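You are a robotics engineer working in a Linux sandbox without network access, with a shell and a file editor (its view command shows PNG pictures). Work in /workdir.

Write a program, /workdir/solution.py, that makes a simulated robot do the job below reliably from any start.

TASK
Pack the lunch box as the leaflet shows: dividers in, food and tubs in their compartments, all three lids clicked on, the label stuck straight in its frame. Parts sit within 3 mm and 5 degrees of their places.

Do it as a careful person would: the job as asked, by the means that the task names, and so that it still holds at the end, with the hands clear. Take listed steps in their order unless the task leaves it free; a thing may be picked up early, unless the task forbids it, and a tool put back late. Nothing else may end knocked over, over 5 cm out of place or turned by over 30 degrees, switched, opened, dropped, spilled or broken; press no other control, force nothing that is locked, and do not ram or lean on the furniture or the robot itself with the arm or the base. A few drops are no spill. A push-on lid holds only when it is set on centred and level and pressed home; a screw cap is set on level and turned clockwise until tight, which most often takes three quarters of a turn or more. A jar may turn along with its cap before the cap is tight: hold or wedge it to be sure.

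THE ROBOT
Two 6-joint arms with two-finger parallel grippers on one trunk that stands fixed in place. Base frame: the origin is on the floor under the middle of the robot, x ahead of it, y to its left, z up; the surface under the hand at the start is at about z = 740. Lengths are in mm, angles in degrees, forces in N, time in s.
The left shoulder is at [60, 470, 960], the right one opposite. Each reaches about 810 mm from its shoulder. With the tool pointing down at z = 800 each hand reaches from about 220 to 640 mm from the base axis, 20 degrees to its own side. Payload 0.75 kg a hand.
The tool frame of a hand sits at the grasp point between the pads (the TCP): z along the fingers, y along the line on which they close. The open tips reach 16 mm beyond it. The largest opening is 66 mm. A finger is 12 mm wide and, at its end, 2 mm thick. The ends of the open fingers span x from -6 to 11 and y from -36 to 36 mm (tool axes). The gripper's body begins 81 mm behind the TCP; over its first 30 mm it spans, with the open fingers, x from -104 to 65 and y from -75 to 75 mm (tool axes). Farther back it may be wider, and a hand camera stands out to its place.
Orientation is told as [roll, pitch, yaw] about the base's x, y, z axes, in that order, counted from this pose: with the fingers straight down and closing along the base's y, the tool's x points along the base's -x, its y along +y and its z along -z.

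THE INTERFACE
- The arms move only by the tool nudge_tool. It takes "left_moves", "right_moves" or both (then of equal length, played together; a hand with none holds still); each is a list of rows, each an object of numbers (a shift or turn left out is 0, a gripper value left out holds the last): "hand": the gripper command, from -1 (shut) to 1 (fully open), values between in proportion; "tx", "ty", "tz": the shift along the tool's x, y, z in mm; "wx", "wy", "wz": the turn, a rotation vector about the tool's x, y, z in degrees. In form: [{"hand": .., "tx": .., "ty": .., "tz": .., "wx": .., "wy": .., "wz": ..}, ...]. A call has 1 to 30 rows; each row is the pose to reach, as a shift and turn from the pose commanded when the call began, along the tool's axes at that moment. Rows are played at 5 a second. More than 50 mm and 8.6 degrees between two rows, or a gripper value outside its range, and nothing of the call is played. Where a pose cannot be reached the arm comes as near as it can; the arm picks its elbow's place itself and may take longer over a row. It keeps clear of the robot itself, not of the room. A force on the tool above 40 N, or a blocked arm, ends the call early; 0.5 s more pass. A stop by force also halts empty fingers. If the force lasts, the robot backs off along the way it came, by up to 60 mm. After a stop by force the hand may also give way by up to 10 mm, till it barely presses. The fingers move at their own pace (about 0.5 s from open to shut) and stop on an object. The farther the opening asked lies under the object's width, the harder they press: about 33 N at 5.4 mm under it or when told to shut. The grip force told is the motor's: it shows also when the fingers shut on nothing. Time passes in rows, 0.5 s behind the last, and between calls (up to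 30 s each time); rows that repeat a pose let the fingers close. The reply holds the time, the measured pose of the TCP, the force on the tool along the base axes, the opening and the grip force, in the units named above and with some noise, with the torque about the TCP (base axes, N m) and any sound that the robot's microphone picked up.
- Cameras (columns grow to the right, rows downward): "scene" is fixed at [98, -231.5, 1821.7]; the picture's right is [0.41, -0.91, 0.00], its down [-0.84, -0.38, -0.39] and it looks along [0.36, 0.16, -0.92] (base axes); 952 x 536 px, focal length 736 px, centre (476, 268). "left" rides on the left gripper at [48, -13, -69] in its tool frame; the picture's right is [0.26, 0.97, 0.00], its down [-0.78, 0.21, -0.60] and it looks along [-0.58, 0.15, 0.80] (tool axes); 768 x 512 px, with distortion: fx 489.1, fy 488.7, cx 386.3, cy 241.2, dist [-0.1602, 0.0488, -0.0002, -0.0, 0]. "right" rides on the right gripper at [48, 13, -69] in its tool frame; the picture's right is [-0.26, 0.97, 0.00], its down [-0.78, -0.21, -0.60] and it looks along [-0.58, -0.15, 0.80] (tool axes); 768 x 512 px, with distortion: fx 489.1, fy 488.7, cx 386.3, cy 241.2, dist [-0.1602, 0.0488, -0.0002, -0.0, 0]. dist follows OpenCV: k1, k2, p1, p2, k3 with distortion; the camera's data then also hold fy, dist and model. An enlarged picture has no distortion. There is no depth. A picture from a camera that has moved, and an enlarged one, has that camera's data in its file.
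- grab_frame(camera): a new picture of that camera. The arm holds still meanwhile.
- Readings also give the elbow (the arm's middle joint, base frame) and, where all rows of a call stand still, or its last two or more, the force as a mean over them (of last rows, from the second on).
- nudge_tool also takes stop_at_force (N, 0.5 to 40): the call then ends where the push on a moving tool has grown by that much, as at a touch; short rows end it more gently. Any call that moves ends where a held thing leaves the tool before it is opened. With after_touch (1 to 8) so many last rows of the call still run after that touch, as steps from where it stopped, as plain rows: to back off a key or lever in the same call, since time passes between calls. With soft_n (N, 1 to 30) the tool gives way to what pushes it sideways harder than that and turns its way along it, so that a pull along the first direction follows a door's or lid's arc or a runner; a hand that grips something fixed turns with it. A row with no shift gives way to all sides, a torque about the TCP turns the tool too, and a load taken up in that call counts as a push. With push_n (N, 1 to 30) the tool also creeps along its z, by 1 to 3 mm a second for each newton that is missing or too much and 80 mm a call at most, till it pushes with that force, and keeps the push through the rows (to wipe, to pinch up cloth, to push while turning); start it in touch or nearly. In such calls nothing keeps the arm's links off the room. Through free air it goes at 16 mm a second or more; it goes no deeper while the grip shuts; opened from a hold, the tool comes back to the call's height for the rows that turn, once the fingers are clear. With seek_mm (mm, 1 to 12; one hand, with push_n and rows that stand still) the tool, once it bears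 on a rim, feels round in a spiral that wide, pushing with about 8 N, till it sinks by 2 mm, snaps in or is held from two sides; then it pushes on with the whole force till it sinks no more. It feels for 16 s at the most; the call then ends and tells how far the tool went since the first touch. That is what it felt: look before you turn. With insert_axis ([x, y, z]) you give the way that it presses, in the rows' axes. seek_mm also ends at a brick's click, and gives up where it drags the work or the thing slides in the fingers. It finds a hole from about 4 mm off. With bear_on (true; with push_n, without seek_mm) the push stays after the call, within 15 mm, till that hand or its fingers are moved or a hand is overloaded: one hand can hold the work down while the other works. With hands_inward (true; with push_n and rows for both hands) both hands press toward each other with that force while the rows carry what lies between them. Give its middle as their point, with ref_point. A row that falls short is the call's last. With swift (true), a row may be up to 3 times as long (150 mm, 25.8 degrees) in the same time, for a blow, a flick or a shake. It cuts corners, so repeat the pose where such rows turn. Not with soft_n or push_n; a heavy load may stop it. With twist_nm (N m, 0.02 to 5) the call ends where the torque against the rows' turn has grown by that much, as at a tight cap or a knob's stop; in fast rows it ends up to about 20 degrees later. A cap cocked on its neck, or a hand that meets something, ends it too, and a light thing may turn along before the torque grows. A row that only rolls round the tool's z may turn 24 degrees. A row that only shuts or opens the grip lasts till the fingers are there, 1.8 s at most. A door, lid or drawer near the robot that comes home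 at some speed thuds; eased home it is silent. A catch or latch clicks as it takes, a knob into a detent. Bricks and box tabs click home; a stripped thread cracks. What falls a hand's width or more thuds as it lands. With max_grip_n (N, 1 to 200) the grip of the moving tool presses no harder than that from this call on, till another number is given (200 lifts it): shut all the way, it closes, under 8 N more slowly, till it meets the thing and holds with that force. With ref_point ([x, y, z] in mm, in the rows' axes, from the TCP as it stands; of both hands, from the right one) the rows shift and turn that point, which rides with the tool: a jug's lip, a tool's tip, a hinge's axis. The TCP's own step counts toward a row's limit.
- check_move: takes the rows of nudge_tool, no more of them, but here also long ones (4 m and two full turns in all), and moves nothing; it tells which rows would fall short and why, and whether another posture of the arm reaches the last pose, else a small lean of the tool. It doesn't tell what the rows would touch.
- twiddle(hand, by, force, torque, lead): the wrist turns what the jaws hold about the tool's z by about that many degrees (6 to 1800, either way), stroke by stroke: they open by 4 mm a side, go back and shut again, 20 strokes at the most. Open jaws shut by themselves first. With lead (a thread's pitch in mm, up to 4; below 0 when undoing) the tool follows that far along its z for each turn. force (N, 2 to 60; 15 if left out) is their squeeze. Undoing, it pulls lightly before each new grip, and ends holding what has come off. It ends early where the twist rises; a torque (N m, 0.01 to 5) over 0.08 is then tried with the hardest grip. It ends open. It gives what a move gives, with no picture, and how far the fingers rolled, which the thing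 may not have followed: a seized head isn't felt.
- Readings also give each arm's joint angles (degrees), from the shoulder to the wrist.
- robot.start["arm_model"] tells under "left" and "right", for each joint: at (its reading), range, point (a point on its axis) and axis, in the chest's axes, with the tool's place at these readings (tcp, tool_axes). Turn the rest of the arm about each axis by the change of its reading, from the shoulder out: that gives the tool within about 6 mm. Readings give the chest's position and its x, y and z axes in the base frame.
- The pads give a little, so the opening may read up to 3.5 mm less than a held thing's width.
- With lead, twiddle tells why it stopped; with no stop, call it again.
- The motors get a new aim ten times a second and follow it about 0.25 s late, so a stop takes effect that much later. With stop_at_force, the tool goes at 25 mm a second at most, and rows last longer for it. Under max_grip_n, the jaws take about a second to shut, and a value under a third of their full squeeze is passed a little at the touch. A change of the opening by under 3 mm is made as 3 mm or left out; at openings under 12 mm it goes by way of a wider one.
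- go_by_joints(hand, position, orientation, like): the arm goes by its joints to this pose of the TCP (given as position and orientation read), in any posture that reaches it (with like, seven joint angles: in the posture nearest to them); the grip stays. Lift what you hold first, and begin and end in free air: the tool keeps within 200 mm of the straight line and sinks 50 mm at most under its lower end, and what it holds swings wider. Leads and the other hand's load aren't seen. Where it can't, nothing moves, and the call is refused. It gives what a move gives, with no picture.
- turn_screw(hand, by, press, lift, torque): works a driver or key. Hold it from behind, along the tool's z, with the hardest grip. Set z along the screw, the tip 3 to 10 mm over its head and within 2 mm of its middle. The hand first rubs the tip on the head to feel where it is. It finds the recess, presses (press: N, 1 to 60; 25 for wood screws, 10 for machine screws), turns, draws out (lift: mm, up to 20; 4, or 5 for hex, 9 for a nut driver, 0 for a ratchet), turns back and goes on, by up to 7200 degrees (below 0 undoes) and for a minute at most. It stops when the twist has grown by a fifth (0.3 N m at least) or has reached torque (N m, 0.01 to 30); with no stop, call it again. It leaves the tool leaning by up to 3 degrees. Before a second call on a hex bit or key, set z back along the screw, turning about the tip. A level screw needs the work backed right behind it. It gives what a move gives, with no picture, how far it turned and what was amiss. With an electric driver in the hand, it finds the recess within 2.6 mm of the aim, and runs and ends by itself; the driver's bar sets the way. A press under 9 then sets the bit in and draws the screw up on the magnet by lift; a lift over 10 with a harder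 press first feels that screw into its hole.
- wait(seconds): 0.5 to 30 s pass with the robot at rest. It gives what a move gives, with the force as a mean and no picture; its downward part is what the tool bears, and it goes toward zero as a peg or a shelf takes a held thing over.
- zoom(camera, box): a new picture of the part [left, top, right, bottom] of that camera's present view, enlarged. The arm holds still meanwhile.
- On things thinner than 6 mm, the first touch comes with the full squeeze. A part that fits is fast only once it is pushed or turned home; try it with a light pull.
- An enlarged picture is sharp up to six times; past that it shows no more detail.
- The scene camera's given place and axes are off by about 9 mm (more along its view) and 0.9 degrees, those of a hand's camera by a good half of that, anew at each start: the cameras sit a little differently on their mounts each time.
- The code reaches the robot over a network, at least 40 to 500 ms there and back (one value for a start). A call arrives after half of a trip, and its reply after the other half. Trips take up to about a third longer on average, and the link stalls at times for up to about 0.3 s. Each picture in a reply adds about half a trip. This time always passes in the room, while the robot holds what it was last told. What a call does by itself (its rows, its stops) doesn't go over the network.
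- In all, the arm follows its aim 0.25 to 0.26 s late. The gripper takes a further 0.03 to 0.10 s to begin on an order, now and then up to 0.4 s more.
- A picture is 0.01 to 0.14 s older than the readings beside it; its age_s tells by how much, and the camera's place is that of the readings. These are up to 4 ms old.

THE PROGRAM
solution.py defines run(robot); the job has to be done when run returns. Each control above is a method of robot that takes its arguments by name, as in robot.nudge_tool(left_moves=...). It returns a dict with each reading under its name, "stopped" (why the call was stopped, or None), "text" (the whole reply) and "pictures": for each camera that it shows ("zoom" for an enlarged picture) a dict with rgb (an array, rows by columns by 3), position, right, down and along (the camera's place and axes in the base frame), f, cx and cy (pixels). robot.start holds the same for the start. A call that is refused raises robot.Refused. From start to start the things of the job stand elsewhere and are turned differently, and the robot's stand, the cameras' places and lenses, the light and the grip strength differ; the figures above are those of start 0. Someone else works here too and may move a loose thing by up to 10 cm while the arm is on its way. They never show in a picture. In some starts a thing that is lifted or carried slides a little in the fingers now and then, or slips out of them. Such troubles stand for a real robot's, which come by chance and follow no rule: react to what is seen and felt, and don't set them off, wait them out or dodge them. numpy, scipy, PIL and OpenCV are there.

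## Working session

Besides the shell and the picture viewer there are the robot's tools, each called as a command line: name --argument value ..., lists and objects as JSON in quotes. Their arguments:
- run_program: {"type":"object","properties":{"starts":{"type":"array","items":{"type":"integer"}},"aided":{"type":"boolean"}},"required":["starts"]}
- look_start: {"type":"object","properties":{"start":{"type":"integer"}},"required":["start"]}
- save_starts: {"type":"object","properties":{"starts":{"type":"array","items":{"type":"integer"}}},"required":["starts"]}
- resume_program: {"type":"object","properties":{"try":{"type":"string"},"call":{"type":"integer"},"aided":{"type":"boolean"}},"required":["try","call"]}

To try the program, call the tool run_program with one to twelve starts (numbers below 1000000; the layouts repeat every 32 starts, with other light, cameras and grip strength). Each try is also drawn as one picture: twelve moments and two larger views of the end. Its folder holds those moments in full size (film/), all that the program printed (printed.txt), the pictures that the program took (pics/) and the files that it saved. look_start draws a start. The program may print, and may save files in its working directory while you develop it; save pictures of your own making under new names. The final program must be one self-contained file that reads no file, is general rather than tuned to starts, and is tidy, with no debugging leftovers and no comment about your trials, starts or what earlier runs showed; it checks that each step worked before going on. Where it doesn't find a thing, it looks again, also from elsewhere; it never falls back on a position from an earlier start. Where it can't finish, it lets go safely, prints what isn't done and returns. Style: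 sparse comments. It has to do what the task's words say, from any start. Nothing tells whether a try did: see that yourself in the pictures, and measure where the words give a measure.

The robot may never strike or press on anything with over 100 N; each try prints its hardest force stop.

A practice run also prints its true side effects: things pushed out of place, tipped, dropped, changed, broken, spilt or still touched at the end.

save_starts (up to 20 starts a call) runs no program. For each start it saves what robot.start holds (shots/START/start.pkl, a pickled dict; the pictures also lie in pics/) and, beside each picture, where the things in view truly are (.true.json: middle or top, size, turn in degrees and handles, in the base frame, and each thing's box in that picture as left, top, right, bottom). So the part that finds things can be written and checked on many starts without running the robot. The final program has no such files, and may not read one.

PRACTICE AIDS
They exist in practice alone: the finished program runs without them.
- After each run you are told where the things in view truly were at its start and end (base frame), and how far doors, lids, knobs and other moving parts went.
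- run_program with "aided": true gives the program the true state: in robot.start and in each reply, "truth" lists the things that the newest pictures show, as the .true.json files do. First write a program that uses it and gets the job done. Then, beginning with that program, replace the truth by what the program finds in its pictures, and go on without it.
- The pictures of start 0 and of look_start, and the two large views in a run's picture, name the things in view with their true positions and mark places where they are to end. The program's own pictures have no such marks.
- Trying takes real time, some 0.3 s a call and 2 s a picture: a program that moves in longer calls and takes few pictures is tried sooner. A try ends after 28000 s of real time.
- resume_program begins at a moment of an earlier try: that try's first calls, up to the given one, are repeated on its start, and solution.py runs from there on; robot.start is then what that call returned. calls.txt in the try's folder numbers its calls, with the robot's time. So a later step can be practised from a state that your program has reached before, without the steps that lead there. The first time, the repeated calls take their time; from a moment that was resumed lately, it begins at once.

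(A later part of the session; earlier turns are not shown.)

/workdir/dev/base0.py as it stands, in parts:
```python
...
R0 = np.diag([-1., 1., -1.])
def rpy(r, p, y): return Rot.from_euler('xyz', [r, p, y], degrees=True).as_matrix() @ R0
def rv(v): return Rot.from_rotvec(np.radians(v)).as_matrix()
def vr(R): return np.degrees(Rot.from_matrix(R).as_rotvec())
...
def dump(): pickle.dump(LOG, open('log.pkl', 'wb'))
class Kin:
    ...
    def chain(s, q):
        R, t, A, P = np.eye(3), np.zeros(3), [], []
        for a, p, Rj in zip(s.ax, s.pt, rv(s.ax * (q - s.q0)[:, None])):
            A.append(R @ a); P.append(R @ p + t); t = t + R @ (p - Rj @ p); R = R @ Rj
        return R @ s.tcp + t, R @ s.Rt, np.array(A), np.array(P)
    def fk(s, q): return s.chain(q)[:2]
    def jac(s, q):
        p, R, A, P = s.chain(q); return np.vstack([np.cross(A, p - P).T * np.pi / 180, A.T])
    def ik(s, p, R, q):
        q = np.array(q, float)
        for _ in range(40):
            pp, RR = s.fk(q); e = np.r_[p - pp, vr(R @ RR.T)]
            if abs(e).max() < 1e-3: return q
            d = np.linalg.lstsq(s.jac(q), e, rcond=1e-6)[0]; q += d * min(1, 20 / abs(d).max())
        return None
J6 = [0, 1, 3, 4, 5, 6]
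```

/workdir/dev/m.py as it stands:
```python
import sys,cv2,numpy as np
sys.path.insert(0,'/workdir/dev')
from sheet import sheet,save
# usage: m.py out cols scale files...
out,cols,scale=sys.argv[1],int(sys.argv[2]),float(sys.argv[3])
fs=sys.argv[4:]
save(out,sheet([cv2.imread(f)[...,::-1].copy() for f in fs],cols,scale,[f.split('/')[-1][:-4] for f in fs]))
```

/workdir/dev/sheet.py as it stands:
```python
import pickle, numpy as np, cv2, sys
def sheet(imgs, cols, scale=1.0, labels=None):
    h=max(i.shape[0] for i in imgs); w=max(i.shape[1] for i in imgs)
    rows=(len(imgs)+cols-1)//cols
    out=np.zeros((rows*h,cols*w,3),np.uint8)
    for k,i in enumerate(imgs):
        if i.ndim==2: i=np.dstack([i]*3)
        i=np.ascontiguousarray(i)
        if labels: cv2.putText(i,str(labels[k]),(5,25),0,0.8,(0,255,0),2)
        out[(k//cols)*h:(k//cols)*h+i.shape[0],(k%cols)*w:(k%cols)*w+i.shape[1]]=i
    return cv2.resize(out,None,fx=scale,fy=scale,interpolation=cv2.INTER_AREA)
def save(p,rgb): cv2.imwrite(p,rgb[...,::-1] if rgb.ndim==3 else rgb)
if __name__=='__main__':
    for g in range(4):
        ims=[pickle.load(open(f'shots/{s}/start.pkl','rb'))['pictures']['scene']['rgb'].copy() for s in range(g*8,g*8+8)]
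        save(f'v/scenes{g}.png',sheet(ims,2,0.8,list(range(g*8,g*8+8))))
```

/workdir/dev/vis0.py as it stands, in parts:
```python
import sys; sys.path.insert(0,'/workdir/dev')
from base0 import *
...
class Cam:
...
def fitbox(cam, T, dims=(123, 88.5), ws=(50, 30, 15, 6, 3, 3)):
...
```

run_program --starts '[0,3,12]' --aided true

```text
start 0: the program ran to its end; ended at 287 s after 145 calls; force stops 0; side effects: none; picture: runs/005_start0/film.png
truly, at the start (base frame, mm): cream lunch box middle [429.0, -148.0, 765.0], turned -93.0 degrees; long divider middle [673.0, -144.0, 766.0], turned -76.0 degrees; short divider middle [605.0, -161.0, 766.0], turned -76.0 degrees; short divider middle [639.0, -153.0, 766.0], turned -76.0 degrees; small croquette middle [427.0, 293.0, 759.0], turned -94.0 degrees; glazed rib middle [419.0, 194.0, 758.0], turned -94.0 degrees; rice roll slice middle [412.0, 99.0, 755.0], turned -94.0 degrees; rice roll slice middle [336.0, 105.0, 755.0], turned -94.0 degrees; chicken bite middle [350.0, 304.0, 758.0], turned -94.0 degrees; chicken bite middle [345.0, 237.0, 758.0], turned -94.0 degrees; chicken bite middle [339.0, 170.0, 758.0], turned -94.0 degrees; radish tub middle [718.0, 197.0, 755.0], turned 111.0 degrees; sauce tub middle [574.0, 187.0, 755.0], turned 140.0 degrees; lunch box label middle [577.0, -442.0, 815.0], turned -83.0 degrees; round tub lid middle [609.0, 66.0, 745.0], turned 114.0 degrees; round tub lid middle [578.0, 283.0, 745.0], turned -166.0 degrees
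truly, at the end (base frame, mm): cream lunch box middle [429.0, -148.0, 765.0], turned -93.0 degrees; long divider middle [673.0, -144.0, 766.0], turned -76.0 degrees; short divider middle [605.0, -161.0, 766.0], turned -76.0 degrees; short divider middle [639.0, -153.0, 766.0], turned -76.0 degrees; small croquette middle [427.0, 293.0, 759.0], turned -94.0 degrees; glazed rib middle [419.0, 194.0, 758.0], turned -94.0 degrees; rice roll slice middle [412.0, 99.0, 755.0], turned -94.0 degrees; rice roll slice middle [336.0, 105.0, 755.0], turned -94.0 degrees; chicken bite middle [350.0, 304.0, 758.0], turned -94.0 degrees; chicken bite middle [345.0, 237.0, 758.0], turned -94.0 degrees; chicken bite middle [339.0, 170.0, 758.0], turned -94.0 degrees; radish tub middle [718.0, 197.0, 755.0], turned 111.0 degrees; sauce tub middle [574.0, 187.0, 755.0], turned 140.0 degrees; lunch box label middle [577.0, -442.0, 815.0], turned -83.0 degrees; round tub lid middle [609.0, 66.0, 745.0], turned 114.0 degrees; round tub lid middle [578.0, 283.0, 745.0], turned -166.0 degrees
init 1.7 [ 0.01 -0.06  0.1  -0.02 -0.17  0.11] [0.1 0.2 0. ] [0.4 2.2 0.5]
init 3.5 [ 0.01 -0.06  0.11 -0.02 -0.19  0.11] [ 0.1  0.2 -0.1] [1.  1.8 1. ]
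init 5.3 [ 0.   -0.08  0.14 -0.02 -0.2   0.11] [ 0.1  0.1 -0.1] [1.2 1.7 0.5]
moved 9.2 [ 0.2  -0.29 -0.34  0.08  0.14  0.37] [-0.1  2.5  4. ] [0.7 1.3 2.3]
wait 10.6 [ 0.2  -0.41  0.21  0.08 -0.43  0.27] [-0.7  1.9  2.3] [1.5 1.6 1.3]
wait 11.8 [ 0.17 -0.37  0.2   0.16 -0.4   0.21] [-0.8  1.8  2. ] [1.4 1.5 1.3]
wait 13.6 [ 0.2  -0.34  0.19  0.08 -0.35  0.27] [-0.9  1.7  1.8] [0.8 1.2 1.3]
wait 15.5 [ 0.17 -0.33  0.24  0.08 -0.4   0.24] [-0.8  1.5  1.5] [1.1 0.3 1.6]
wait 18.3 [ 0.14 -0.32  0.27  0.16 -0.38  0.18] [-1.   1.3  1.2] [-0.4  1.3  1.4]
wait 23.1 [ 0.16 -0.25  0.27  0.08 -0.37  0.23] [-1.   1.2  0.7] [0.  0.6 0.3]
wait 32.0 [ 0.15 -0.26  0.41  0.15 -0.43  0.19] [-1.5  0.9  0.1] [-0.4  0.7  0.2]
moved 33.2 [ 0.13  0.85  0.54  0.14 -0.26  0.19] [-2.1  0.  -9.6] [ 0.2  0.4 -2.6]
wait 34.5 [ 0.14  0.81  0.38  0.13 -0.05  0.11] [-2.2  0.1 -8.4] [ 0.7 -0.2 -2.6]
wait 35.8 [ 0.1   0.78  0.34  0.21 -0.06  0.16] [-2.   0.2 -8. ] [-0.3  1.1 -2.8]
wait 37.7 [ 0.14  0.76  0.29  0.14 -0.06  0.21] [-1.9  0.4 -7.6] [ 0.9  1.  -1.7]
wait 39.5 [ 0.09  0.72  0.26  0.21 -0.06  0.15] [-1.7  0.4 -7.1] [ 1.4  1.6 -2.7]
wait 42.3 [0.1  0.71 0.13 0.14 0.   0.17] [-1.3  0.5 -6.4] [ 1.2  1.3 -1.8]
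wait 47.1 [ 0.03  0.56  0.21  0.21 -0.13  0.09] [-1.   0.4 -5.6] [ 1.5  1.2 -2.8]
wait 56.0 [ 0.05  0.44  0.09  0.14 -0.1   0.12] [-0.6  0.6 -4. ] [ 1.   1.5 -1.1]
moved 57.2 [ 0.18  0.66 -0.27  0.07  0.03 -0.13] [-0.7  1.9 -3.9] [5.1 6.4 1.1]
wait 58.5 [ 0.17  0.62 -0.23  0.07  0.03 -0.05] [-0.7  1.7 -3.8] [ 3.6  4.6 -0.3]
wait 59.8 [ 0.16  0.6  -0.22  0.07  0.04 -0.05] [-0.7  1.6 -3.7] [ 4.8  5.4 -0.7]
wait 61.6 [ 0.15  0.58 -0.22  0.07  0.06 -0.06] [-0.7  1.5 -3.5] [ 3.7  4.8 -0.6]
wait 63.5 [ 0.17  0.6  -0.33  0.07  0.15 -0.05] [-0.7  1.7 -3.1] [ 3.4  4.6 -0.6]
wait 66.3 [ 0.19  0.53 -0.27 -0.01  0.09 -0.  ] [-0.7  1.6 -2.9] [ 3.7  3.7 -1.6]
wait 71.1 [ 0.2   0.51 -0.29 -0.01  0.14  0.01] [-0.8  1.6 -2.6] [ 2.5  3.  -1.1]
wait 79.9 [ 0.16  0.35 -0.18  0.05  0.11  0.05] [-0.9  1.2 -1.9] [ 2.4  2.3 -1.1]
1 65.9
0.5 50.0
0 33.0
-0.5 16.9
-0.8 6.0
-1 0.0

start 3: the program ran to its end; ended at 250 s after 145 calls; force stops 0; side effects: none; picture: runs/005_start3/film.png
truly, at the start (base frame, mm): cream lunch box middle [380.0, -140.0, 765.0], turned -99.0 degrees; long divider middle [607.0, -226.0, 766.0], turned -88.0 degrees; short divider middle [537.0, -228.0, 766.0], turned -88.0 degrees; short divider middle [572.0, -227.0, 766.0], turned -88.0 degrees; small croquette middle [359.0, 273.0, 759.0], turned -92.0 degrees; glazed rib middle [357.0, 174.0, 758.0], turned -92.0 degrees; rice roll slice middle [353.0, 78.0, 755.0], turned -92.0 degrees; rice roll slice middle [277.0, 81.0, 755.0], turned -92.0 degrees; chicken bite middle [282.0, 280.0, 758.0], turned -92.0 degrees; chicken bite middle [280.0, 213.0, 758.0], turned -92.0 degrees; chicken bite middle [278.0, 146.0, 758.0], turned -92.0 degrees; radish tub middle [505.0, 194.0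, 755.0], turned -68.0 degrees; sauce tub middle [561.0, 46.0, 755.0], turned 173.0 degrees; lunch box label middle [540.0, -425.0, 815.0], turned -112.0 degrees; round tub lid middle [528.0, 312.0, 745.0], turned -113.0 degrees; round tub lid middle [672.0, 137.0, 745.0], turned -16.0 degrees
truly, at the end (base frame, mm): cream lunch box middle [380.0, -140.0, 765.0], turned -99.0 degrees; long divider middle [607.0, -226.0, 766.0], turned -88.0 degrees; short divider middle [537.0, -228.0, 766.0], turned -88.0 degrees; short divider middle [572.0, -227.0, 766.0], turned -88.0 degrees; small croquette middle [359.0, 273.0, 759.0], turned -92.0 degrees; glazed rib middle [357.0, 174.0, 758.0], turned -92.0 degrees; rice roll slice middle [353.0, 78.0, 755.0], turned -92.0 degrees; rice roll slice middle [277.0, 81.0, 755.0], turned -92.0 degrees; chicken bite middle [282.0, 280.0, 758.0], turned -92.0 degrees; chicken bite middle [280.0, 213.0, 758.0], turned -92.0 degrees; chicken bite middle [278.0, 146.0, 758.0], turned -92.0 degrees; radish tub middle [505.0, 194.0, 755.0], turned -68.0 degrees; sauce tub middle [561.0, 46.0, 755.0], turned 173.0 degrees; lunch box label middle [540.0, -425.0, 815.0], turned -112.0 degrees; round tub lid middle [528.0, 312.0, 745.0], turned -113.0 degrees; round tub lid middle [672.0, 137.0, 745.0], turned -16.0 degrees
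init 1.6 [0. 0. 0. 0. 0. 0.] [0. 0. 0.] [-0.3 -0.4 -1. ]
init 3.2 [ 0.03 -0.05  0.08 -0.07 -0.1   0.04] [0. 0. 0.] [0.1 0.3 0.3]
init 4.8 [ 0.02 -0.04  0.06 -0.07 -0.09  0.03] [0.1 0.  0. ] [-0.1 -0.2  0.4]
moved 8.1 [ 0.22  0.66 -0.82 -0.02  0.8   0.33] [-0.5  1.9 -1.1] [ 5.6  6.2 -1.1]
wait 9.2 [ 0.24  0.35 -0.37 -0.13  0.31  0.3 ] [-0.7  1.4 -0.9] [ 4.9  6.1 -1.3]
wait 10.3 [ 0.24  0.37 -0.35 -0.13  0.28  0.3 ] [-0.7  1.4 -1.1] [ 4.1  5.3 -1.7]
wait 11.9 [ 0.26  0.33 -0.3  -0.13  0.26  0.31] [-0.9  1.3 -1.1] [ 4.2  5.4 -0.7]
wait 13.5 [ 0.26  0.3  -0.27 -0.13  0.26  0.31] [-1.   1.2 -1. ] [ 4.7  4.5 -0.2]
wait 16.1 [ 0.25  0.26 -0.22 -0.13  0.26  0.3 ] [-1.1  1.  -0.9] [ 3.7  4.6 -1. ]
wait 20.6 [ 0.25  0.15 -0.16 -0.13  0.3   0.3 ] [-1.3  0.7 -0.4] [ 3.4  3.5 -1.5]
wait 29.2 [ 0.26  0.06 -0.11 -0.13  0.35  0.31] [-1.6  0.5  0.1] [ 2.4  2.3 -1.4]
moved 30.2 [ 0.24 -0.05  1.3  -0.2  -0.24  0.39] [-4.3 -3.3 -6.2] [-0.6  0.  -3.1]
wait 31.3 [ 0.21 -0.09  1.24 -0.12 -0.08  0.34] [-4.5 -3.5 -5.6] [-0.9 -0.5 -4.2]
wait 32.4 [ 0.2  -0.07  1.15 -0.12 -0.    0.32] [-4.3 -3.4 -5.3] [-0.6  0.1 -3.1]
wait 34.0 [ 0.19 -0.16  1.17 -0.14 -0.07  0.31] [-4.1 -3.4 -4.7] [-0.3  1.  -2.3]
wait 35.7 [ 0.16 -0.13  1.03 -0.14  0.04  0.29] [-3.8 -3.3 -4.2] [-0.7  0.2 -2.1]
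wait 38.3 [ 0.14 -0.17  0.96 -0.15  0.    0.27] [-3.3 -3.1 -3.6] [ 0.5  0.8 -2.7]
wait 42.9 [ 0.15 -0.26  0.9  -0.16  0.01  0.28] [-3.2 -2.9 -2.6] [ 0.5  1.5 -2.6]
wait 51.5 [ 0.09 -0.35  0.77 -0.11  0.01  0.31] [-2.6 -2.6 -1.3] [ 0.5  0.8 -1.2]
moved 52.5 [ 0.17 -1.07  1.51 -0.23 -0.46  0.12] [-3.2 -4.5  0.4] [-3.9 -6.7 -1. ]
wait 53.6 [ 0.18 -1.04  1.37 -0.32 -0.39  0.35] [-2.8 -4.2  0.9] [-2.9 -7.2 -1.9]
wait 54.7 [ 0.19 -0.99  1.24 -0.32 -0.31  0.36] [-2.7 -3.9  1.2] [-4.9 -6.8 -2.5]
wait 56.2 [ 0.19 -0.95  1.17 -0.32 -0.28  0.36] [-2.6 -3.7  1.3] [-3.4 -7.2 -1.6]
wait 57.8 [ 0.2  -0.91  1.09 -0.32 -0.24  0.36] [-2.5 -3.5  1.4] [-2.9 -4.3 -1.5]
wait 60.4 [ 0.2  -0.96  1.11 -0.36 -0.34  0.38] [-2.3 -3.3  1.7] [-1.1 -5.7 -1.5]
wait 65.0 [ 0.21 -0.89  0.95 -0.36 -0.26  0.38] [-2.1 -2.9  1.9] [-1.5 -4.4 -0.2]
wait 73.6 [ 0.25 -0.79  0.82 -0.36 -0.23  0.42] [-2.1 -2.3  1.8] [-0.7 -2.8  0. ]
1 65.9
0.5 49.9
0 33.0
-0.5 16.0
-0.8 6.1
-1 0.0

start 12: the program ran to its end; ended at 246 s after 145 calls; force stops 0; side effects: none; picture: runs/005_start12/film.png
truly, at the start (base frame, mm): cream lunch box middle [342.0, -215.0, 765.0], turned -88.0 degrees; long divider middle [560.0, -216.0, 766.0], turned -87.0 degrees; short divider middle [490.0, -220.0, 766.0], turned -87.0 degrees; short divider middle [525.0, -218.0, 766.0], turned -87.0 degrees; small croquette middle [323.0, 202.0, 759.0], turned -94.0 degrees; glazed rib middle [316.0, 102.0, 758.0], turned -94.0 degrees; rice roll slice middle [308.0, 7.0, 755.0], turned -94.0 degrees; rice roll slice middle [233.0, 13.0, 755.0], turned -94.0 degrees; chicken bite middle [246.0, 212.0, 758.0], turned -94.0 degrees; chicken bite middle [241.0, 145.0, 758.0], turned -94.0 degrees; chicken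 bite middle [236.0, 79.0, 758.0], turned -94.0 degrees; radish tub middle [448.0, -43.0, 755.0], turned -2.0 degrees; sauce tub middle [530.0, -7.0, 755.0], turned 124.0 degrees; lunch box label middle [450.0, -484.0, 815.0], turned -121.0 degrees; round tub lid middle [551.0, 159.0, 745.0], turned -109.0 degrees; round tub lid middle [455.0, 97.0, 745.0], turned 156.0 degrees
truly, at the end (base frame, mm): cream lunch box middle [342.0, -215.0, 765.0], turned -88.0 degrees; long divider middle [560.0, -216.0, 766.0], turned -87.0 degrees; short divider middle [490.0, -220.0, 766.0], turned -87.0 degrees; short divider middle [525.0, -218.0, 766.0], turned -87.0 degrees; small croquette middle [323.0, 202.0, 759.0], turned -94.0 degrees; glazed rib middle [316.0, 102.0, 758.0], turned -94.0 degrees; rice roll slice middle [308.0, 7.0, 755.0], turned -94.0 degrees; rice roll slice middle [233.0, 13.0, 755.0], turned -94.0 degrees; chicken bite middle [246.0, 212.0, 758.0], turned -94.0 degrees; chicken bite middle [241.0, 145.0, 758.0], turned -94.0 degrees; chicken bite middle [236.0, 79.0, 758.0], turned -94.0 degrees; radish tub middle [448.0, -43.0, 755.0], turned -2.0 degrees; sauce tub middle [530.0, -7.0, 755.0], turned 124.0 degrees; lunch box label middle [450.0, -484.0, 815.0], turned -121.0 degrees; round tub lid middle [551.0, 159.0, 745.0], turned -109.0 degrees; round tub lid middle [455.0, 97.0, 745.0], turned 156.0 degrees
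init 1.6 [ 0.02  0.05  0.01 -0.03 -0.28  0.03] [ 0.8  0.6 -0.4] [2.  1.2 0.8]
init 3.2 [ 0.02  0.03  0.06 -0.03 -0.31  0.02] [ 0.7  0.5 -0.5] [2.7 1.2 1.6]
init 4.8 [ 0.07  0.05  0.05 -0.11 -0.26  0.08] [ 0.6  0.5 -0.6] [2.  2.1 1.7]
moved 8.6 [-0.04 -0.21 -0.77 -0.35  0.28 -0.17] [3.7 2.  4.8] [0.9 0.1 2.3]
wait 9.7 [-0.02 -0.21 -0.58 -0.35 -0.05 -0.04] [3.6 2.1 3.9] [1.2 0.  3. ]
wait 10.8 [-0.01 -0.22 -0.51 -0.35 -0.1  -0.03] [3.4 2.  3.7] [2.1 0.2 2.6]
wait 12.4 [-0.01 -0.16 -0.54 -0.35 -0.   -0.03] [3.2 1.8 3.4] [1.2 0.4 2.5]
wait 14.0 [-0.04 -0.15 -0.55 -0.35 -0.   -0.06] [3.4 1.7 3.4] [ 0.6 -0.3  1.9]
wait 16.6 [-0.06 -0.12 -0.51 -0.26 -0.01 -0.12] [3.1 1.6 3. ] [ 0.1 -0.7  2.3]
wait 21.2 [ 0.06 -0.12 -0.37 -0.35 -0.07  0.04] [2.3 1.5 2.4] [-0.1 -0.6  1.8]
wait 29.8 [ 0.06 -0.05 -0.28 -0.34 -0.08  0.04] [1.9 1.1 1.6] [-0.6 -0.2  0.6]
moved 30.8 [ 0.05  0.72  0.53 -0.28 -0.39 -0.06] [-0.5 -1.4 -7. ] [ 1.  -0.2 -2.9]
wait 31.9 [ 0.07  0.72  0.28 -0.28 -0.15 -0.04] [-0.3 -1.  -5.8] [ 0.6 -0.2 -3.7]
wait 33.0 [ 0.08  0.74  0.2  -0.28 -0.08 -0.03] [-0.2 -0.8 -5.5] [ 0.2 -1.  -4. ]
wait 34.6 [ 0.1   0.67  0.22 -0.35 -0.1   0.01] [-0.1 -0.9 -5.2] [-0.1  0.3 -3. ]
wait 36.2 [ 0.07  0.65  0.19 -0.28 -0.12 -0.04] [ 0.  -0.7 -4.9] [ 0.3 -0.1 -3.1]
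wait 38.8 [ 0.1   0.59  0.11 -0.28 -0.13 -0.02] [ 0.2 -0.3 -4.2] [ 0.9  0.3 -2.2]
wait 43.4 [ 0.09  0.58  0.01 -0.21 -0.09 -0.04] [ 0.3  0.1 -3.6] [ 0.7  1.2 -2.2]
wait 52.0 [ 0.19  0.44 -0.05 -0.29 -0.11  0.08] [ 0.3  0.6 -2.5] [ 1.2  0.3 -1.3]
moved 53.0 [-0.04 -0.08  0.31 -0.4   0.02 -0.21] [ 0.5 -2.2 -1. ] [-2.8 -4.1 -1.8]
wait 54.1 [-0.06 -0.06  0.24 -0.4   0.06 -0.13] [ 0.7 -2.1 -0.8] [-0.9 -4.2 -0.7]
wait 55.2 [-0.06 -0.03  0.18 -0.4   0.09 -0.13] [ 0.8 -1.9 -0.7] [-1.6 -4.  -1.4]
wait 56.8 [ 0.03 -0.03  0.14 -0.49  0.08 -0.02] [ 0.7 -1.6 -0.5] [-0.9 -3.1 -1.7]
wait 58.4 [ 0.   -0.06  0.14 -0.43  0.03 -0.06] [ 0.8 -1.4 -0.3] [-2.4 -3.  -0.6]
wait 61.0 [ 0.02 -0.02  0.03 -0.43  0.1  -0.05] [ 0.9 -1.1  0. ] [-1.6 -3.5 -1.5]
wait 65.6 [ 0.03 -0.04 -0.01 -0.47  0.02 -0.03] [ 1.2 -0.7  0.3] [-1.  -3.  -0.2]
wait 74.2 [ 0.05  0.03 -0.17 -0.47  0.11 -0.  ] [ 1.3 -0.2  0.7] [-0.6 -2.5 -0.5]
1 66.1
0.5 49.9
0 33.1
-0.5 15.9
-0.8 6.1
-1 0.0
```

```bash
cd /workdir && cat > dev/cal0.py <<'EOF'
import sys; sys.path.insert(0,'/workdir/dev')
from vis0 import *
D={}
for run in ('005_start0','005_start3','005_start12'):
    L=pickle.load(open(f'/workdir/runs/{run}/log.pkl','rb')); st=L[0]['r']; K=Kin(st,'right')
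    b=[t for t in st['truth'] if 'cream' in t['name']][0]; T=(*b['centre'][:2],b['yaw'])
    rows=[]; M=[]; lastq=None; prevq=None
    for i,e in enumerate(L):
        if e['kind']=='move' and e['side']=='right':
            prevq=lastq; lastq=np.array(e['r']['right_joint angles'])[J6]; cp,cR=e['cp'],e['cR']
        if e['kind']=='pic' and e['tag']=='':
            cam=Cam(e['pic']); C0,R0_=cam.C.copy(),cam.R.copy()
            r0,r1=e['r'],L[i+1]['r']
            p=(np.array(r0['right_position'])+r1['right_position'])/2; R=rpy(*((np.array(r0['right_orientation'])+r1['right_orientation'])/2))
            M.append(np.r_[R.T@(C0-p),vr(R.T@R0_)])
            P,ok,q,n,r=fitbox(cam,T)
            rows.append(dict(C0=C0,R0=R0_,C=cam.C,R=cam.R,q=np.array(r0['right_joint angles'])[J6],n=ok.sum(),res=np.median(abs(r)),P=P[ok],uv=q[ok],nn=n[ok],dq=lastq-prevq,pic={k:(v if k!='rgb' else None) for k,v in e['pic'].items()},f=np.r_[r0['right_ft_force'],r0['right_ft_torque']],cp=cp,cR=cR))
    M=np.array(M); print(run,M.mean(0).round(3).tolist(),M.std(0),[(r['n'],round(r['res'],2)) for r in rows if r['res']>.1 or r['n']<60])
    m=M.mean(0)
    for r in rows:
        R=r['R0']@rv(m[3:]).T; r['q']=K.ik(r['C0']-R@m[:3],R,r['q'])
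    D[run]=dict(K=K,rows=rows,m=m,T=T)
pickle.dump(D,open('/workdir/dev/cal0.pkl','wb'))
EOF
python3 dev/cal0.py; cat > dev/cal1.py <<'EOF'
import sys; sys.path.insert(0,'/workdir/dev')
from vis0 import *
D=pickle.load(open('/workdir/dev/cal0.pkl','rb'))
def grav(K,q):
    p,R,A,P=K.chain(q)
    pts=[(P[1]+P[2])/2,(P[2]+P[4])/2,p-R[:,2]*120]; ms=[.8,.9,.9]; first=[1,2,5]
    tau=np.zeros(6)
    for c,m,f in zip(pts,ms,first):
        for j in range(f+1): tau[j]+=A[j]@np.cross(c-P[j],[0,0,-9.81*m])/1000
    return tau
for run,d in D.items():
    K,rows,m,T=d['K'],d['rows'],d['m'],d['T']
    rows=[r for r in rows if r['res']<.12 and r['n']>60]
    for r in rows: r['tau']=grav(K,r['q'])
    for name,use in (('off',[1,1,0,0,0,0]),('off+comp',[1,1,1,0,0,0]),('+sign',[1,1,1,1,0,0]),('+back',[1,1,1,1,1,0]),('+base',[1,1,1,1,1,1])):
        mask=np.repeat(use,6).astype(float)
        def model(x,r):
            q=r['q']+x[:6]+x[12:18]*r['tau']+x[18:24]*np.tanh(r['tau']/.02)+x[24:30]*np.sign(r['dq'])
            p,R=K.fk(q); C=p+R@(m[:3]+x[6:9]); Rc=R@rv(x[9:12])@rv(m[3:])
            G=rv(x[33:36]); c=np.array([T[0],T[1],790])
            return G@(C-c)+c+x[30:33],G@Rc
        def res(x):
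            x=x*mask; o=[]
            for r in rows:
                C,R=model(x,r); dR=R@r['R'].T; c=np.array([T[0],T[1],790.])
                o.append(np.r_[C+dR@(c-r['C'])-c,vr(dR)*4])
            return np.r_[np.ravel(o),x*.03]
        o=least_squares(res,np.zeros(36),loss='soft_l1',f_scale=.5); e=o.fun[:-36].reshape(-1,6)/[1,1,1,4,4,4]
        print(run,name,len(rows),'rms',np.sqrt((e**2).mean(0)))
        if name in('off+comp','+base'): print((o.x*mask).reshape(6,6))
EOF
python3 dev/cal1.py
```

```text
005_start0 [47.594, 12.563, -68.869, -25.632, -33.38, 100.853] [0.17 0.23 0.19 0.06 0.07 0.05] []
005_start3 [47.661, 12.583, -68.803, -25.686, -33.418, 100.805] [0.25 0.23 0.17 0.09 0.1  0.05] []
005_start12 [47.779, 12.731, -68.878, -25.662, -33.394, 100.879] [0.2  0.24 0.14 0.05 0.02 0.03] [(np.int64(110), np.float64(0.12)), (np.int64(111), np.float64(0.13))]
005_start0 off 25 rms [15.01 16.09 10.01  8.15  2.68  7.72]
005_start0 off+comp 25 rms [15.07 15.98  9.07  8.24  2.56  7.71]
[[-0.82  1.63 -0.95  1.19  1.99 -2.91]
 [ 9.97  1.76 -5.47 -0.52 -0.18 -2.51]
 [-0.   -0.12 -0.01 -0.84 -0.47 -0.73]
 [ 0.   -0.   -0.   -0.    0.   -0.  ]
 [ 0.    0.   -0.   -0.   -0.    0.  ]
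 [-0.   -0.   -0.    0.   -0.   -0.  ]]
005_start0 +sign 25 rms [15.05 15.99  9.08  8.24  2.56  7.71]
005_start0 +back 25 rms [15.08 15.96  9.02  8.26  2.56  7.71]
005_start0 +base 25 rms [14.98 15.93  9.23  8.17  2.51  7.66]
[[-0.86  0.37 -0.21  1.27  1.77 -2.09]
 [ 9.73  2.69 -3.27 -0.53 -0.14 -2.52]
 [ 0.   -0.06  0.05 -0.04 -0.1  -0.05]
 [-0.    0.37 -0.21  0.01 -0.01 -3.25]
 [-0.01  0.01  0.   -0.01 -0.01 -0.01]
 [ 2.36  1.84  2.84  0.19 -0.05  0.89]]
005_start3 off 26 rms [1.55 0.64 1.6  0.16 0.18 0.12]
005_start3 off+comp 26 rms [1.51 0.62 1.56 0.17 0.17 0.12]
[[ 0.08  0.46 -0.08 -0.4   0.67  0.95]
 [ 6.8   0.35 -4.37 -0.6   0.1   2.06]
 [ 0.   -0.02 -0.08 -0.2  -0.03 -0.46]
 [-0.    0.    0.    0.   -0.    0.  ]
 [ 0.    0.   -0.   -0.   -0.   -0.  ]
 [ 0.    0.   -0.    0.    0.   -0.  ]]
005_start3 +sign 26 rms [1.51 0.63 1.56 0.16 0.17 0.13]
005_start3 +back 26 rms [1.51 0.63 1.57 0.16 0.17 0.13]
005_start3 +base 26 rms [1.43 0.67 1.56 0.17 0.17 0.13]
[[ 0.06  0.03  0.08 -0.39  0.58  0.9 ]
 [ 6.82  0.29 -3.54 -0.6   0.09  2.07]
 [-0.   -0.   -0.08 -0.12  0.02 -0.02]
 [ 0.    0.03  0.08  0.01  0.01 -0.92]
 [-0.01 -0.    0.01 -0.    0.01  0.  ]
 [ 0.24  0.26 -0.05 -0.12  0.08 -0.03]]
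005_start12 off 25 rms [0.38 0.36 0.53 0.17 0.21 0.06]
005_start12 off+comp 25 rms [0.29 0.26 0.19 0.14 0.26 0.05]
[[-1.3  -0.66  0.43  3.32  0.11 -3.12]
 [ 5.14 -1.68 -4.89  0.05  0.28 -0.59]
 [ 0.    0.04 -0.03 -0.08 -0.1   0.28]
 [-0.    0.   -0.   -0.    0.    0.  ]
 [-0.    0.   -0.    0.    0.    0.  ]
 [ 0.   -0.   -0.    0.    0.    0.  ]]
005_start12 +sign 25 rms [0.31 0.26 0.19 0.13 0.26 0.05]
005_start12 +back 25 rms [0.3  0.24 0.18 0.13 0.26 0.05]
005_start12 +base 25 rms [0.21 0.11 0.13 0.06 0.12 0.04]
[[-1.26  0.03  0.1   3.32  0.05 -2.49]
 [ 4.71 -1.02 -3.9   0.06  0.28 -0.61]
 [-0.   -0.01 -0.06 -0.19 -0.04 -0.01]
 [-0.    0.03  0.1   0.    0.   -0.1 ]
 [-0.01 -0.    0.01 -0.    0.01 -0.01]
 [-1.08 -1.38  2.08  0.16  0.07  0.57]]
```

```bash
cd /workdir && cat > dev/cal2.py <<'EOF'
import sys; sys.path.insert(0,'/workdir/dev')
from vis0 import *
D=pickle.load(open('/workdir/dev/cal0.pkl','rb'))
def grav(K,q):
    p,R,A,P=K.chain(q)
    pts=[(P[1]+P[2])/2,(P[2]+P[4])/2,p-R[:,2]*120]; ms=[.8,.9,.9]; first=[1,2,5]
    tau=np.zeros(6)
    for c,m,f in zip(pts,ms,first):
        for j in range(f+1): tau[j]+=A[j]@np.cross(c-P[j],[0,0,-9.81*m])/1000
    return tau
for run,d in D.items():
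    K,rows,m,T=d['K'],d['rows'],d['m'],d['T']
    for r in rows: r['tau']=grav(K,r['q'])
    for name,use in (('pre',[1,1,1,0,0,1]),('off',[1,1,0,0,0,1]),('off+comp',[1,1,1,0,0,1]),('+sign',[1,1,1,1,0,1]),('+back',[1,1,1,1,1,1])):
        mask=np.repeat(use,6).astype(float); mask[33:35]=0; mask[32]=0
        def model(x,r):
            q=r['q']+x[:6]+x[12:18]*r['tau']+x[18:24]*np.tanh(r['tau']/.02)+x[24:30]*np.sign(r['dq'])
            p,R=K.fk(q); C=p+R@(m[:3]+x[6:9]); Rc=R@rv(x[9:12])@rv(m[3:])
            G=rv(x[33:36]); c=np.array([T[0],T[1],790])
            return G@(C-c)+c+x[30:33],G@Rc
        def res(x):
            x=x*mask; o=[]
            for r in rows:
                C,R=model(x,r); dR=R@r['R'].T; c=np.array([T[0],T[1],790.])
                o.append(np.r_[C+dR@(c-r['C'])-c,vr(dR)*4])
            return np.r_[np.ravel(o),x*.02]
        o=least_squares(res,np.zeros(36),loss='cauchy' if name=='pre' else 'linear',f_scale=1); e=o.fun[:-36].reshape(-1,6)/[1,1,1,4,4,4]
        if name=='pre': rows=[r for r,ee in zip(rows,e) if abs(ee).max()<1.5]; continue
        print(run,name,len(rows),'rms',np.sqrt((e**2).mean(0)))
        if name in('off','off+comp','+back'): print((o.x*mask).reshape(6,6)[np.array(use)>0])
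    print(np.array([r['tau'] for r in rows]).std(0),np.array([r['tau'] for r in rows]).mean(0))
EOF
python3 dev/cal2.py;  python3 dev/m.py v/a.png 3 0.8 $(ls runs/005_start0/pics/*_right.png | tail -6)
```

```text
005_start0 off 22 rms [0.34 0.22 0.23 0.07 0.14 0.04]
[[-0.9  -0.07 -0.16  1.34  1.9  -2.33]
 [ 9.81  2.69 -3.64 -0.55 -0.15 -2.4 ]
 [ 2.55  2.03 -0.    0.   -0.    0.81]]
005_start0 off+comp 22 rms [0.34 0.22 0.22 0.07 0.14 0.04]
[[-0.9  -0.05 -0.3   1.34  1.88 -2.33]
 [ 9.82  2.69 -3.74 -0.55 -0.15 -2.4 ]
 [-0.   -0.    0.04 -0.05 -0.03 -0.4 ]
 [ 2.52  1.99 -0.   -0.    0.    0.81]]
005_start0 +sign 22 rms [0.34 0.22 0.22 0.07 0.14 0.04]
005_start0 +back 22 rms [0.32 0.2  0.23 0.07 0.14 0.04]
[[-0.91 -0.   -0.17  1.34  1.89 -2.32]
 [ 9.78  2.69 -3.8  -0.55 -0.14 -2.43]
 [-0.   -0.    0.04 -0.14 -0.   -0.04]
 [-0.   -0.   -0.17  0.02  0.01 -2.18]
 [-0.02  0.   -0.   -0.01  0.01 -0.  ]
 [ 2.43  1.92 -0.    0.    0.    0.8 ]]
[0.   1.14 0.12 0.15 0.14 0.  ] [ 0.    7.94  3.8  -0.01 -0.07 -0.  ]
005_start3 off 23 rms [0.23 0.19 0.22 0.09 0.15 0.05]
[[ 0.07  0.06 -0.08 -0.39  0.61  0.8 ]
 [ 7.01  0.25 -4.18 -0.61  0.09  2.1 ]
 [ 0.71  0.76  0.    0.   -0.   -0.1 ]]
005_start3 off+comp 23 rms [0.23 0.18 0.2  0.08 0.15 0.05]
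[[ 0.06 -0.21  0.22 -0.39  0.6   0.76]
 [ 7.02  0.24 -3.92 -0.61  0.1   2.13]
 [-0.    0.02 -0.04  0.17  0.05 -1.84]
 [ 1.11  1.18 -0.   -0.    0.   -0.11]]
005_start3 +sign 23 rms [0.24 0.19 0.2  0.08 0.15 0.05]
005_start3 +back 23 rms [0.24 0.18 0.14 0.08 0.14 0.05]
[[ 0.07 -0.16  0.19 -0.4   0.6   0.75]
 [ 7.03  0.21 -3.94 -0.61  0.09  2.14]
 [-0.    0.03 -0.09  0.04  0.08 -0.07]
 [-0.   -0.16  0.19  0.02  0.   -2.79]
 [-0.01 -0.03 -0.   -0.01  0.   -0.01]
 [ 1.12  1.18  0.   -0.   -0.   -0.12]]
[0.   1.3  0.14 0.13 0.13 0.  ] [ 0.    7.59  3.79 -0.04 -0.07  0.  ]
005_start12 off 25 rms [0.43 0.21 0.21 0.07 0.12 0.06]
[[-1.37 -0.22 -0.03  3.44  0.23 -2.48]
 [ 4.77 -1.06 -4.48  0.    0.29 -0.57]
 [-0.77 -1.14  0.    0.    0.    0.74]]
005_start12 off+comp 25 rms [0.35 0.19 0.19 0.08 0.13 0.04]
[[-1.36 -0.07  0.2   3.43  0.14 -2.51]
 [ 4.74 -1.09 -4.94  0.01  0.27 -0.56]
 [-0.   -0.01 -0.06 -0.31 -0.2  -0.42]
 [-0.99 -1.34 -0.   -0.   -0.    0.72]]
005_start12 +sign 25 rms [0.34 0.19 0.19 0.08 0.13 0.04]
005_start12 +back 25 rms [0.32 0.19 0.19 0.08 0.13 0.05]
[[-1.35 -0.03  0.12  3.44  0.13 -2.5 ]
 [ 4.72 -1.09 -5.04  0.01  0.27 -0.57]
 [ 0.   -0.01 -0.07 -0.29 -0.2   0.01]
 [-0.   -0.03  0.12 -0.01  0.   -0.44]
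 [-0.02 -0.   -0.   -0.01  0.   -0.02]
 [-1.04 -1.4   0.    0.    0.    0.72]]
[0.   1.82 0.17 0.15 0.15 0.  ] [ 0.    6.14  3.7  -0.04 -0.11 -0.  ]
```

View /workdir/v/a.png

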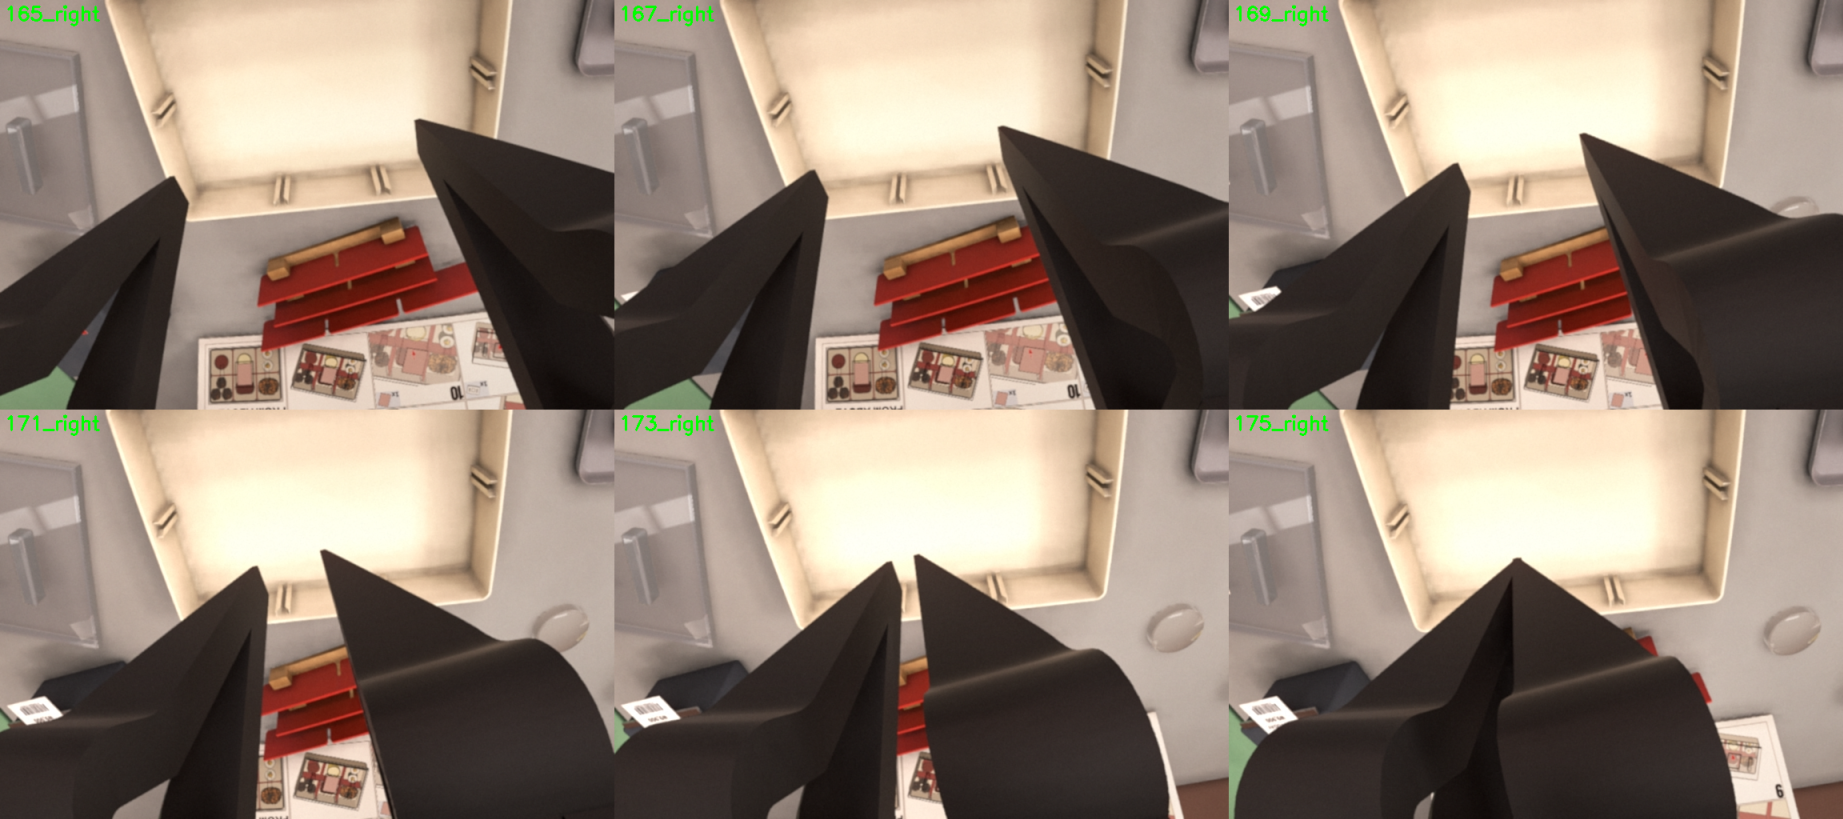

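```bash
cd /workdir && cat > dev/stiff.py <<'EOF'
import sys; sys.path.insert(0,'/workdir/dev')
from vis0 import *
for run in ('005_start0','005_start3','005_start12'):
    L=pickle.load(open(f'/workdir/runs/{run}/log.pkl','rb')); st=L[0]['r']; K=Kin(st,'right')
    p0=np.array(st['right_position']); E=[]; prev=None; d=np.zeros(6)
    for e in L:
        if e['kind'] in('wait','move') and e['side']=='right':
            r=e['r']; q=K.ik(np.array(r['right_position']),rpy(*r['right_orientation']),np.array(r['right_joint angles'])[J6])
            if e['kind']=='move':
                if prev is not None: d=q-prev
            prev=q
            J=K.jac(q); tau=J[:3].T@r['right_ft_force']*180/np.pi/1000+J[3:].T@r['right_ft_torque']
            E.append((e['kind'],q,tau,e['cp'],e['cR'],d.copy()))
    W=[e for e in E if e[0]=='wait']
    def dq(x,W):
        G=rv(x[3:6]); return np.array([q-K.ik(G@(cp-p0)+p0+x[:3],G@cR,q) for _,q,_,cp,cR,_ in W])
    T=np.array([w[2] for w in W])
    def res(x): return np.r_[((T/x[6:12]-dq(x,W))).ravel(),x[:6]*.01]
    o=least_squares(res,np.r_[np.zeros(6),1,2,2,.3,.5,.3],max_nfev=8)
    print(run,'init off',o.x[:6],'kp Nm/rad',o.x[6:12]*57.3,'rms deg',o.fun[:-6].reshape(-1,6).std(0),'mean',o.fun[:-6].reshape(-1,6).mean(0))
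    Mv=[e for e in E if e[0]=='move'][3:-6]; Q=dq(o.x,Mv); Dm=np.array([e[5] for e in Mv])
    for j in range(6):
        a=Q[Dm[:,j]>3,j]; b=Q[Dm[:,j]<-3,j]
        print('  j',j,'pos %.2f±%.2f neg %.2f±%.2f'%(a.mean(),a.std(),b.mean(),b.std()))
    q=W[5][1]; J=K.jac(q); Jr=J[:3]*57.3/1000; print('  compliance mm/N\n',Jr@np.diag(1/(o.x[6:12]*57.3))@Jr.T*1000)
EOF
python3 dev/stiff.py
```

```text
005_start0 init off [-0.09  0.4   0.04  0.22  0.11 -0.1 ] kp Nm/rad [ 299.35  193.83  454.61  231.59 1282.3    20.69] rms deg [0.2  0.52 0.31 0.19 0.23 0.22] mean [ 0.   -0.03 -0.05  0.   -0.06  0.04]
  j 0 pos -0.20±0.17 neg 0.10±0.15
  j 1 pos -0.49±0.32 neg 0.52±0.63
  j 2 pos -0.27±0.38 neg 0.60±0.51
  j 3 pos -0.01±0.23 neg 0.14±0.22
  j 4 pos -0.18±0.36 neg 0.19±0.28
  j 5 pos -0.43±0.22 neg 0.17±0.31
  compliance mm/N
 [[ 0.56 -0.3   0.24]
 [-0.3   0.56  0.24]
 [ 0.24  0.24  1.27]]
005_start3 init off [ 0.4   0.44  1.21  0.13 -0.29  0.  ] kp Nm/rad [ 345.22 1496.46  290.61  353.19 1839.6    36.07] rms deg [0.21 0.6  0.55 0.16 0.31 0.26] mean [-0.   -0.03 -0.23 -0.01 -0.09 -0.06]
  j 0 pos -0.15±0.17 neg 0.19±0.16
  j 1 pos -0.37±0.44 neg 0.69±0.47
  j 2 pos -0.21±0.33 neg 0.71±0.69
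  j 3 pos -0.02±0.29 neg 0.15±0.18
  j 4 pos -0.07±0.43 neg 0.14±0.23
  j 5 pos -0.29±0.23 neg 0.28±0.33
  compliance mm/N
 [[ 0.53 -0.12  0.21]
 [-0.12  0.49  0.25]
 [ 0.21  0.25  0.38]]
005_start12 init off [ 0.5   0.23  0.58 -0.03 -0.25 -0.06] kp Nm/rad [ 244.78  311.69  448.61  126.08 1180.02   17.09] rms deg [0.13 0.37 0.23 0.13 0.15 0.17] mean [ 0.   -0.01 -0.    0.03 -0.01  0.01]
  j 0 pos -0.12±0.10 neg 0.16±0.15
  j 1 pos -0.27±0.17 neg 0.35±0.46
  j 2 pos -0.24±0.28 neg 0.55±0.28
  j 3 pos -0.20±0.11 neg 0.08±0.23
  j 4 pos -0.14±0.22 neg 0.05±0.17
  j 5 pos -0.42±0.17 neg 0.41±0.19
  compliance mm/N
 [[ 0.54 -0.21  0.19]
 [-0.21  0.52  0.2 ]
 [ 0.19  0.2   0.56]]
```

```bash
cd /workdir && cat > dev/stiff2.py <<'EOF'
import sys; sys.path.insert(0,'/workdir/dev')
from vis0 import *
np.set_printoptions(precision=2,suppress=True,linewidth=220)
for run in ('005_start3',):
    L=pickle.load(open(f'/workdir/runs/{run}/log.pkl','rb')); st=L[0]['r']; K=Kin(st,'right')
    prev=None;pk=None
    for e in L[28:]:
        if e['kind'] in('wait','move') and e['side']=='right':
            r=e['r']; q=K.ik(np.array(r['right_position']),rpy(*r['right_orientation']),np.array(r['right_joint angles'])[J6])
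            if e['kind']=='move':
                d=q-prev if prev is not None else q*0
            prev=q
            J=K.jac(q); tau=J[:3].T@r['right_ft_force']*180/np.pi/1000+J[3:].T@r['right_ft_torque']
            if e['kind']=='wait' and pk=='move': print(q.round(),'d',d.round(),'err',q-K.ik(e['cp'],e['cR'],q),'tau',tau)
            pk=e['kind']
EOF
python3 dev/stiff2.py | tr -s ' '
```

```text
[33. 20. 74. 22. 82. 96.] d [-27. 4. -11. 23. 5. 36.] err [ 0.07 -0.82 0.99 -0.01 -0.12 -0.19] tau [ 0.68 0.7 2.5 -0.31 1.7 -0.09]
[ 45. 44. 36. 5. 102. 139.] d [ 12. 23. -38. -17. 19. 43.] err [-0.3 -0.55 0.54 -0.15 0.14 -0.2 ] tau [-0.07 1.83 2.92 -0.1 2.35 -0.04]
[ 29. -25. 141. 30. 44. -21.] d [ -16. -68. 104. 25. -57. -160.] err [ 0.07 -0.36 -0.14 0.4 -0.04 -0.42] tau [ 0.22 -0.32 -1.67 0.46 -0.76 0.05]
[ 32. 18. 95. 14. 68. -75.] d [ 3. 42. -45. -16. 24. -54.] err [-0.45 0.03 -0.02 0.29 0.13 0.09] tau [ 0.32 0.39 2.19 -0.08 1.3 0.05]
[ 42. 37. 66. 4. 94. -46.] d [ 10. 19. -28. -10. 26. 29.] err [-0.04 -0.5 0.45 -0.13 -0.07 0.07] tau [ 0.01 0.42 2.08 -0.14 1.52 -0.08]
[40. 10. 84. 20. 81. 72.] d [ -2. -27. 18. 15. -13. 117.] err [-0.52 0.6 -0.1 0.23 0. -0.79] tau [-0.44 -0.08 -2.35 0.22 -1.72 -0.05]
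[ 42. -4. 119. -6. 48. -69.] d [ 2. -14. 36. -26. -33. -140.] err [ 0.04 -0.02 0.02 -0.07 -0.01 0.21] tau [ 0.53 0.18 -1.65 0.18 -1.04 0.04]
[ 17. 21. 90. 24. 84. -90.] d [-25. 26. -30. 29. 36. -21.] err [ 0.05 -0.84 1.29 0.33 -0.66 -0.34] tau [ 0.49 0.39 1.95 -0.27 1.15 0.06]
[55. 21. 72. -7. 98. -3.] d [ 38. -1. -17. -30. 14. 87.] err [ 0.09 -0.58 0.79 -0.35 -0.46 0.31] tau [-0.54 0.37 2.16 -0.08 1.42 -0.07]
[46. 37. 65. 3. 85. 97.] d [ -9. 16. -7. 10. -13. 100.] err [ 0.2 -0.37 0.4 -0.05 -0.11 -0.38] tau [ 0.4 -0.07 1.18 0.07 1.12 -0.05]
[ 60. 17. 84. -14. 90. -7.] d [ 14. -20. 19. -17. 5. -104.] err [-0.04 0.71 -0.35 -0.33 0.16 0.52] tau [ 0.46 0.05 -2.09 0. -1.53 0.07]
[ 44. 15. 92. -5. 73. -56.] d [-16. -2. 7. 9. -17. -49.] err [ 0.16 -0.24 0.06 -0.23 -0.33 0.64] tau [ 0.26 -0.71 -1.38 0.05 -0.6 0.04]
[ 43. 42. 44. 2. 114. -38.] d [ -1. 26. -47. 7. 40. 18.] err [ 0.32 -0.05 0.14 -0.13 -0.13 -0.01] tau [ 0.32 1.15 2.76 0.05 2.13 -0.01]
[ 56. 15. 85. -6. 68. 122.] d [ 14. -27. 40. -8. -45. 160.] err [ 0.1 0.24 0.33 -0.36 -0.33 0.17] tau [ 0.06 -0.08 -2.15 -0.08 -1.56 -0.03]
[ 27. 28. 64. 15. 108. -36.] d [ -29. 13. -21. 22. 39. -158.] err [ 0.35 -0.54 0.67 0.33 -0.39 0.34] tau [ 0.19 0.67 2.33 -0.17 1.5 0.04]
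[ 63. 29. 74. -22. 94. -20.] d [ 36. 1. 10. -37. -14. 16.] err [ 0.26 -0.62 0.38 -0.19 -0.56 0.13] tau [ 0.29 -0.85 -0.24 0.05 0.35 -0.06]
[ 62. -2. 123. -24. 43. 59.] d [ -1. -31. 49. -2. -50. 79.] err [-0.2 0.17 0.08 -0.38 -0.19 0.22] tau [-0.01 -0.34 -2.07 -0.29 -0.98 -0.02]
[ 33. 32. 58. 25. 89. 126.] d [-29. 34. -65. 49. 45. 66.] err [ 0.2 -0.1 -0.42 -0.12 0.5 -0. ] tau [ 0.56 0.59 1.61 -0.21 1.27 -0.04]
[45. 32. 67. 4. 97. -5.] d [ 12. 0. 9. -21. 8. -131.] err [-0.33 0.91 -0.27 0.07 -0.03 0.06] tau [-0.38 0.36 -1.73 -0.09 -1.67 0.05]
[ 52. 47. 31. 2. 108. 122.] d [ 7. 14. -36. -1. 11. 127.] err [-0.16 0.7 -1.58 -0.35 0.85 -0.28] tau [ 0.33 1.67 2.74 0.12 2.41 -0.13]
[ 47. 36. 61. -4. 103. -28.] d [ -5. -11. 30. -6. -6. -150.] err [ 0.41 1.31 -1.01 0.11 0.54 0.57] tau [ 0.45 -0.12 -2.11 0.21 -1.81 0.02]
[ 62. 30. 72. -11. 93. 24.] d [15. -6. 11. -7. -9. 53.] err [-0.22 1.07 -0.39 -0.33 -0.29 -0.14] tau [ 0.81 0.03 -1.91 0.2 -1.54 -0.09]
[ 47. 44. 53. 7. 102. 78.] d [-15. 14. -18. 18. 9. 54.] err [ 0.24 -0.5 0.4 -0.34 0.08 -0.21] tau [ 0.28 1.34 2.83 -0.12 1.93 -0.04]
[ 34. 25. 68. 2. 91. -96.] d [ -13. -19. 14. -5. -11. -174.] err [ 0.19 1. 0. -0.04 0.03 0.4 ] tau [ 0.26 1.22 -0.06 0.08 -0.77 0.07]
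[ 40. 12. 102. 0. 61. -73.] d [ 6. -12. 34. -1. -29. 23.] err [-0.17 0.49 -0.26 0.03 -0.06 -0.2 ] tau [-0.17 -0.17 -2.04 -0.06 -1.25 -0.03]
[ 65. 23. 88. -26. 86. -14.] d [ 25. 11. -14. -26. 25. 58.] err [ 0.08 -0.68 1.03 -0.4 -0.31 0.32] tau [-0.97 0.68 2.41 0.25 1.33 -0.05]
```

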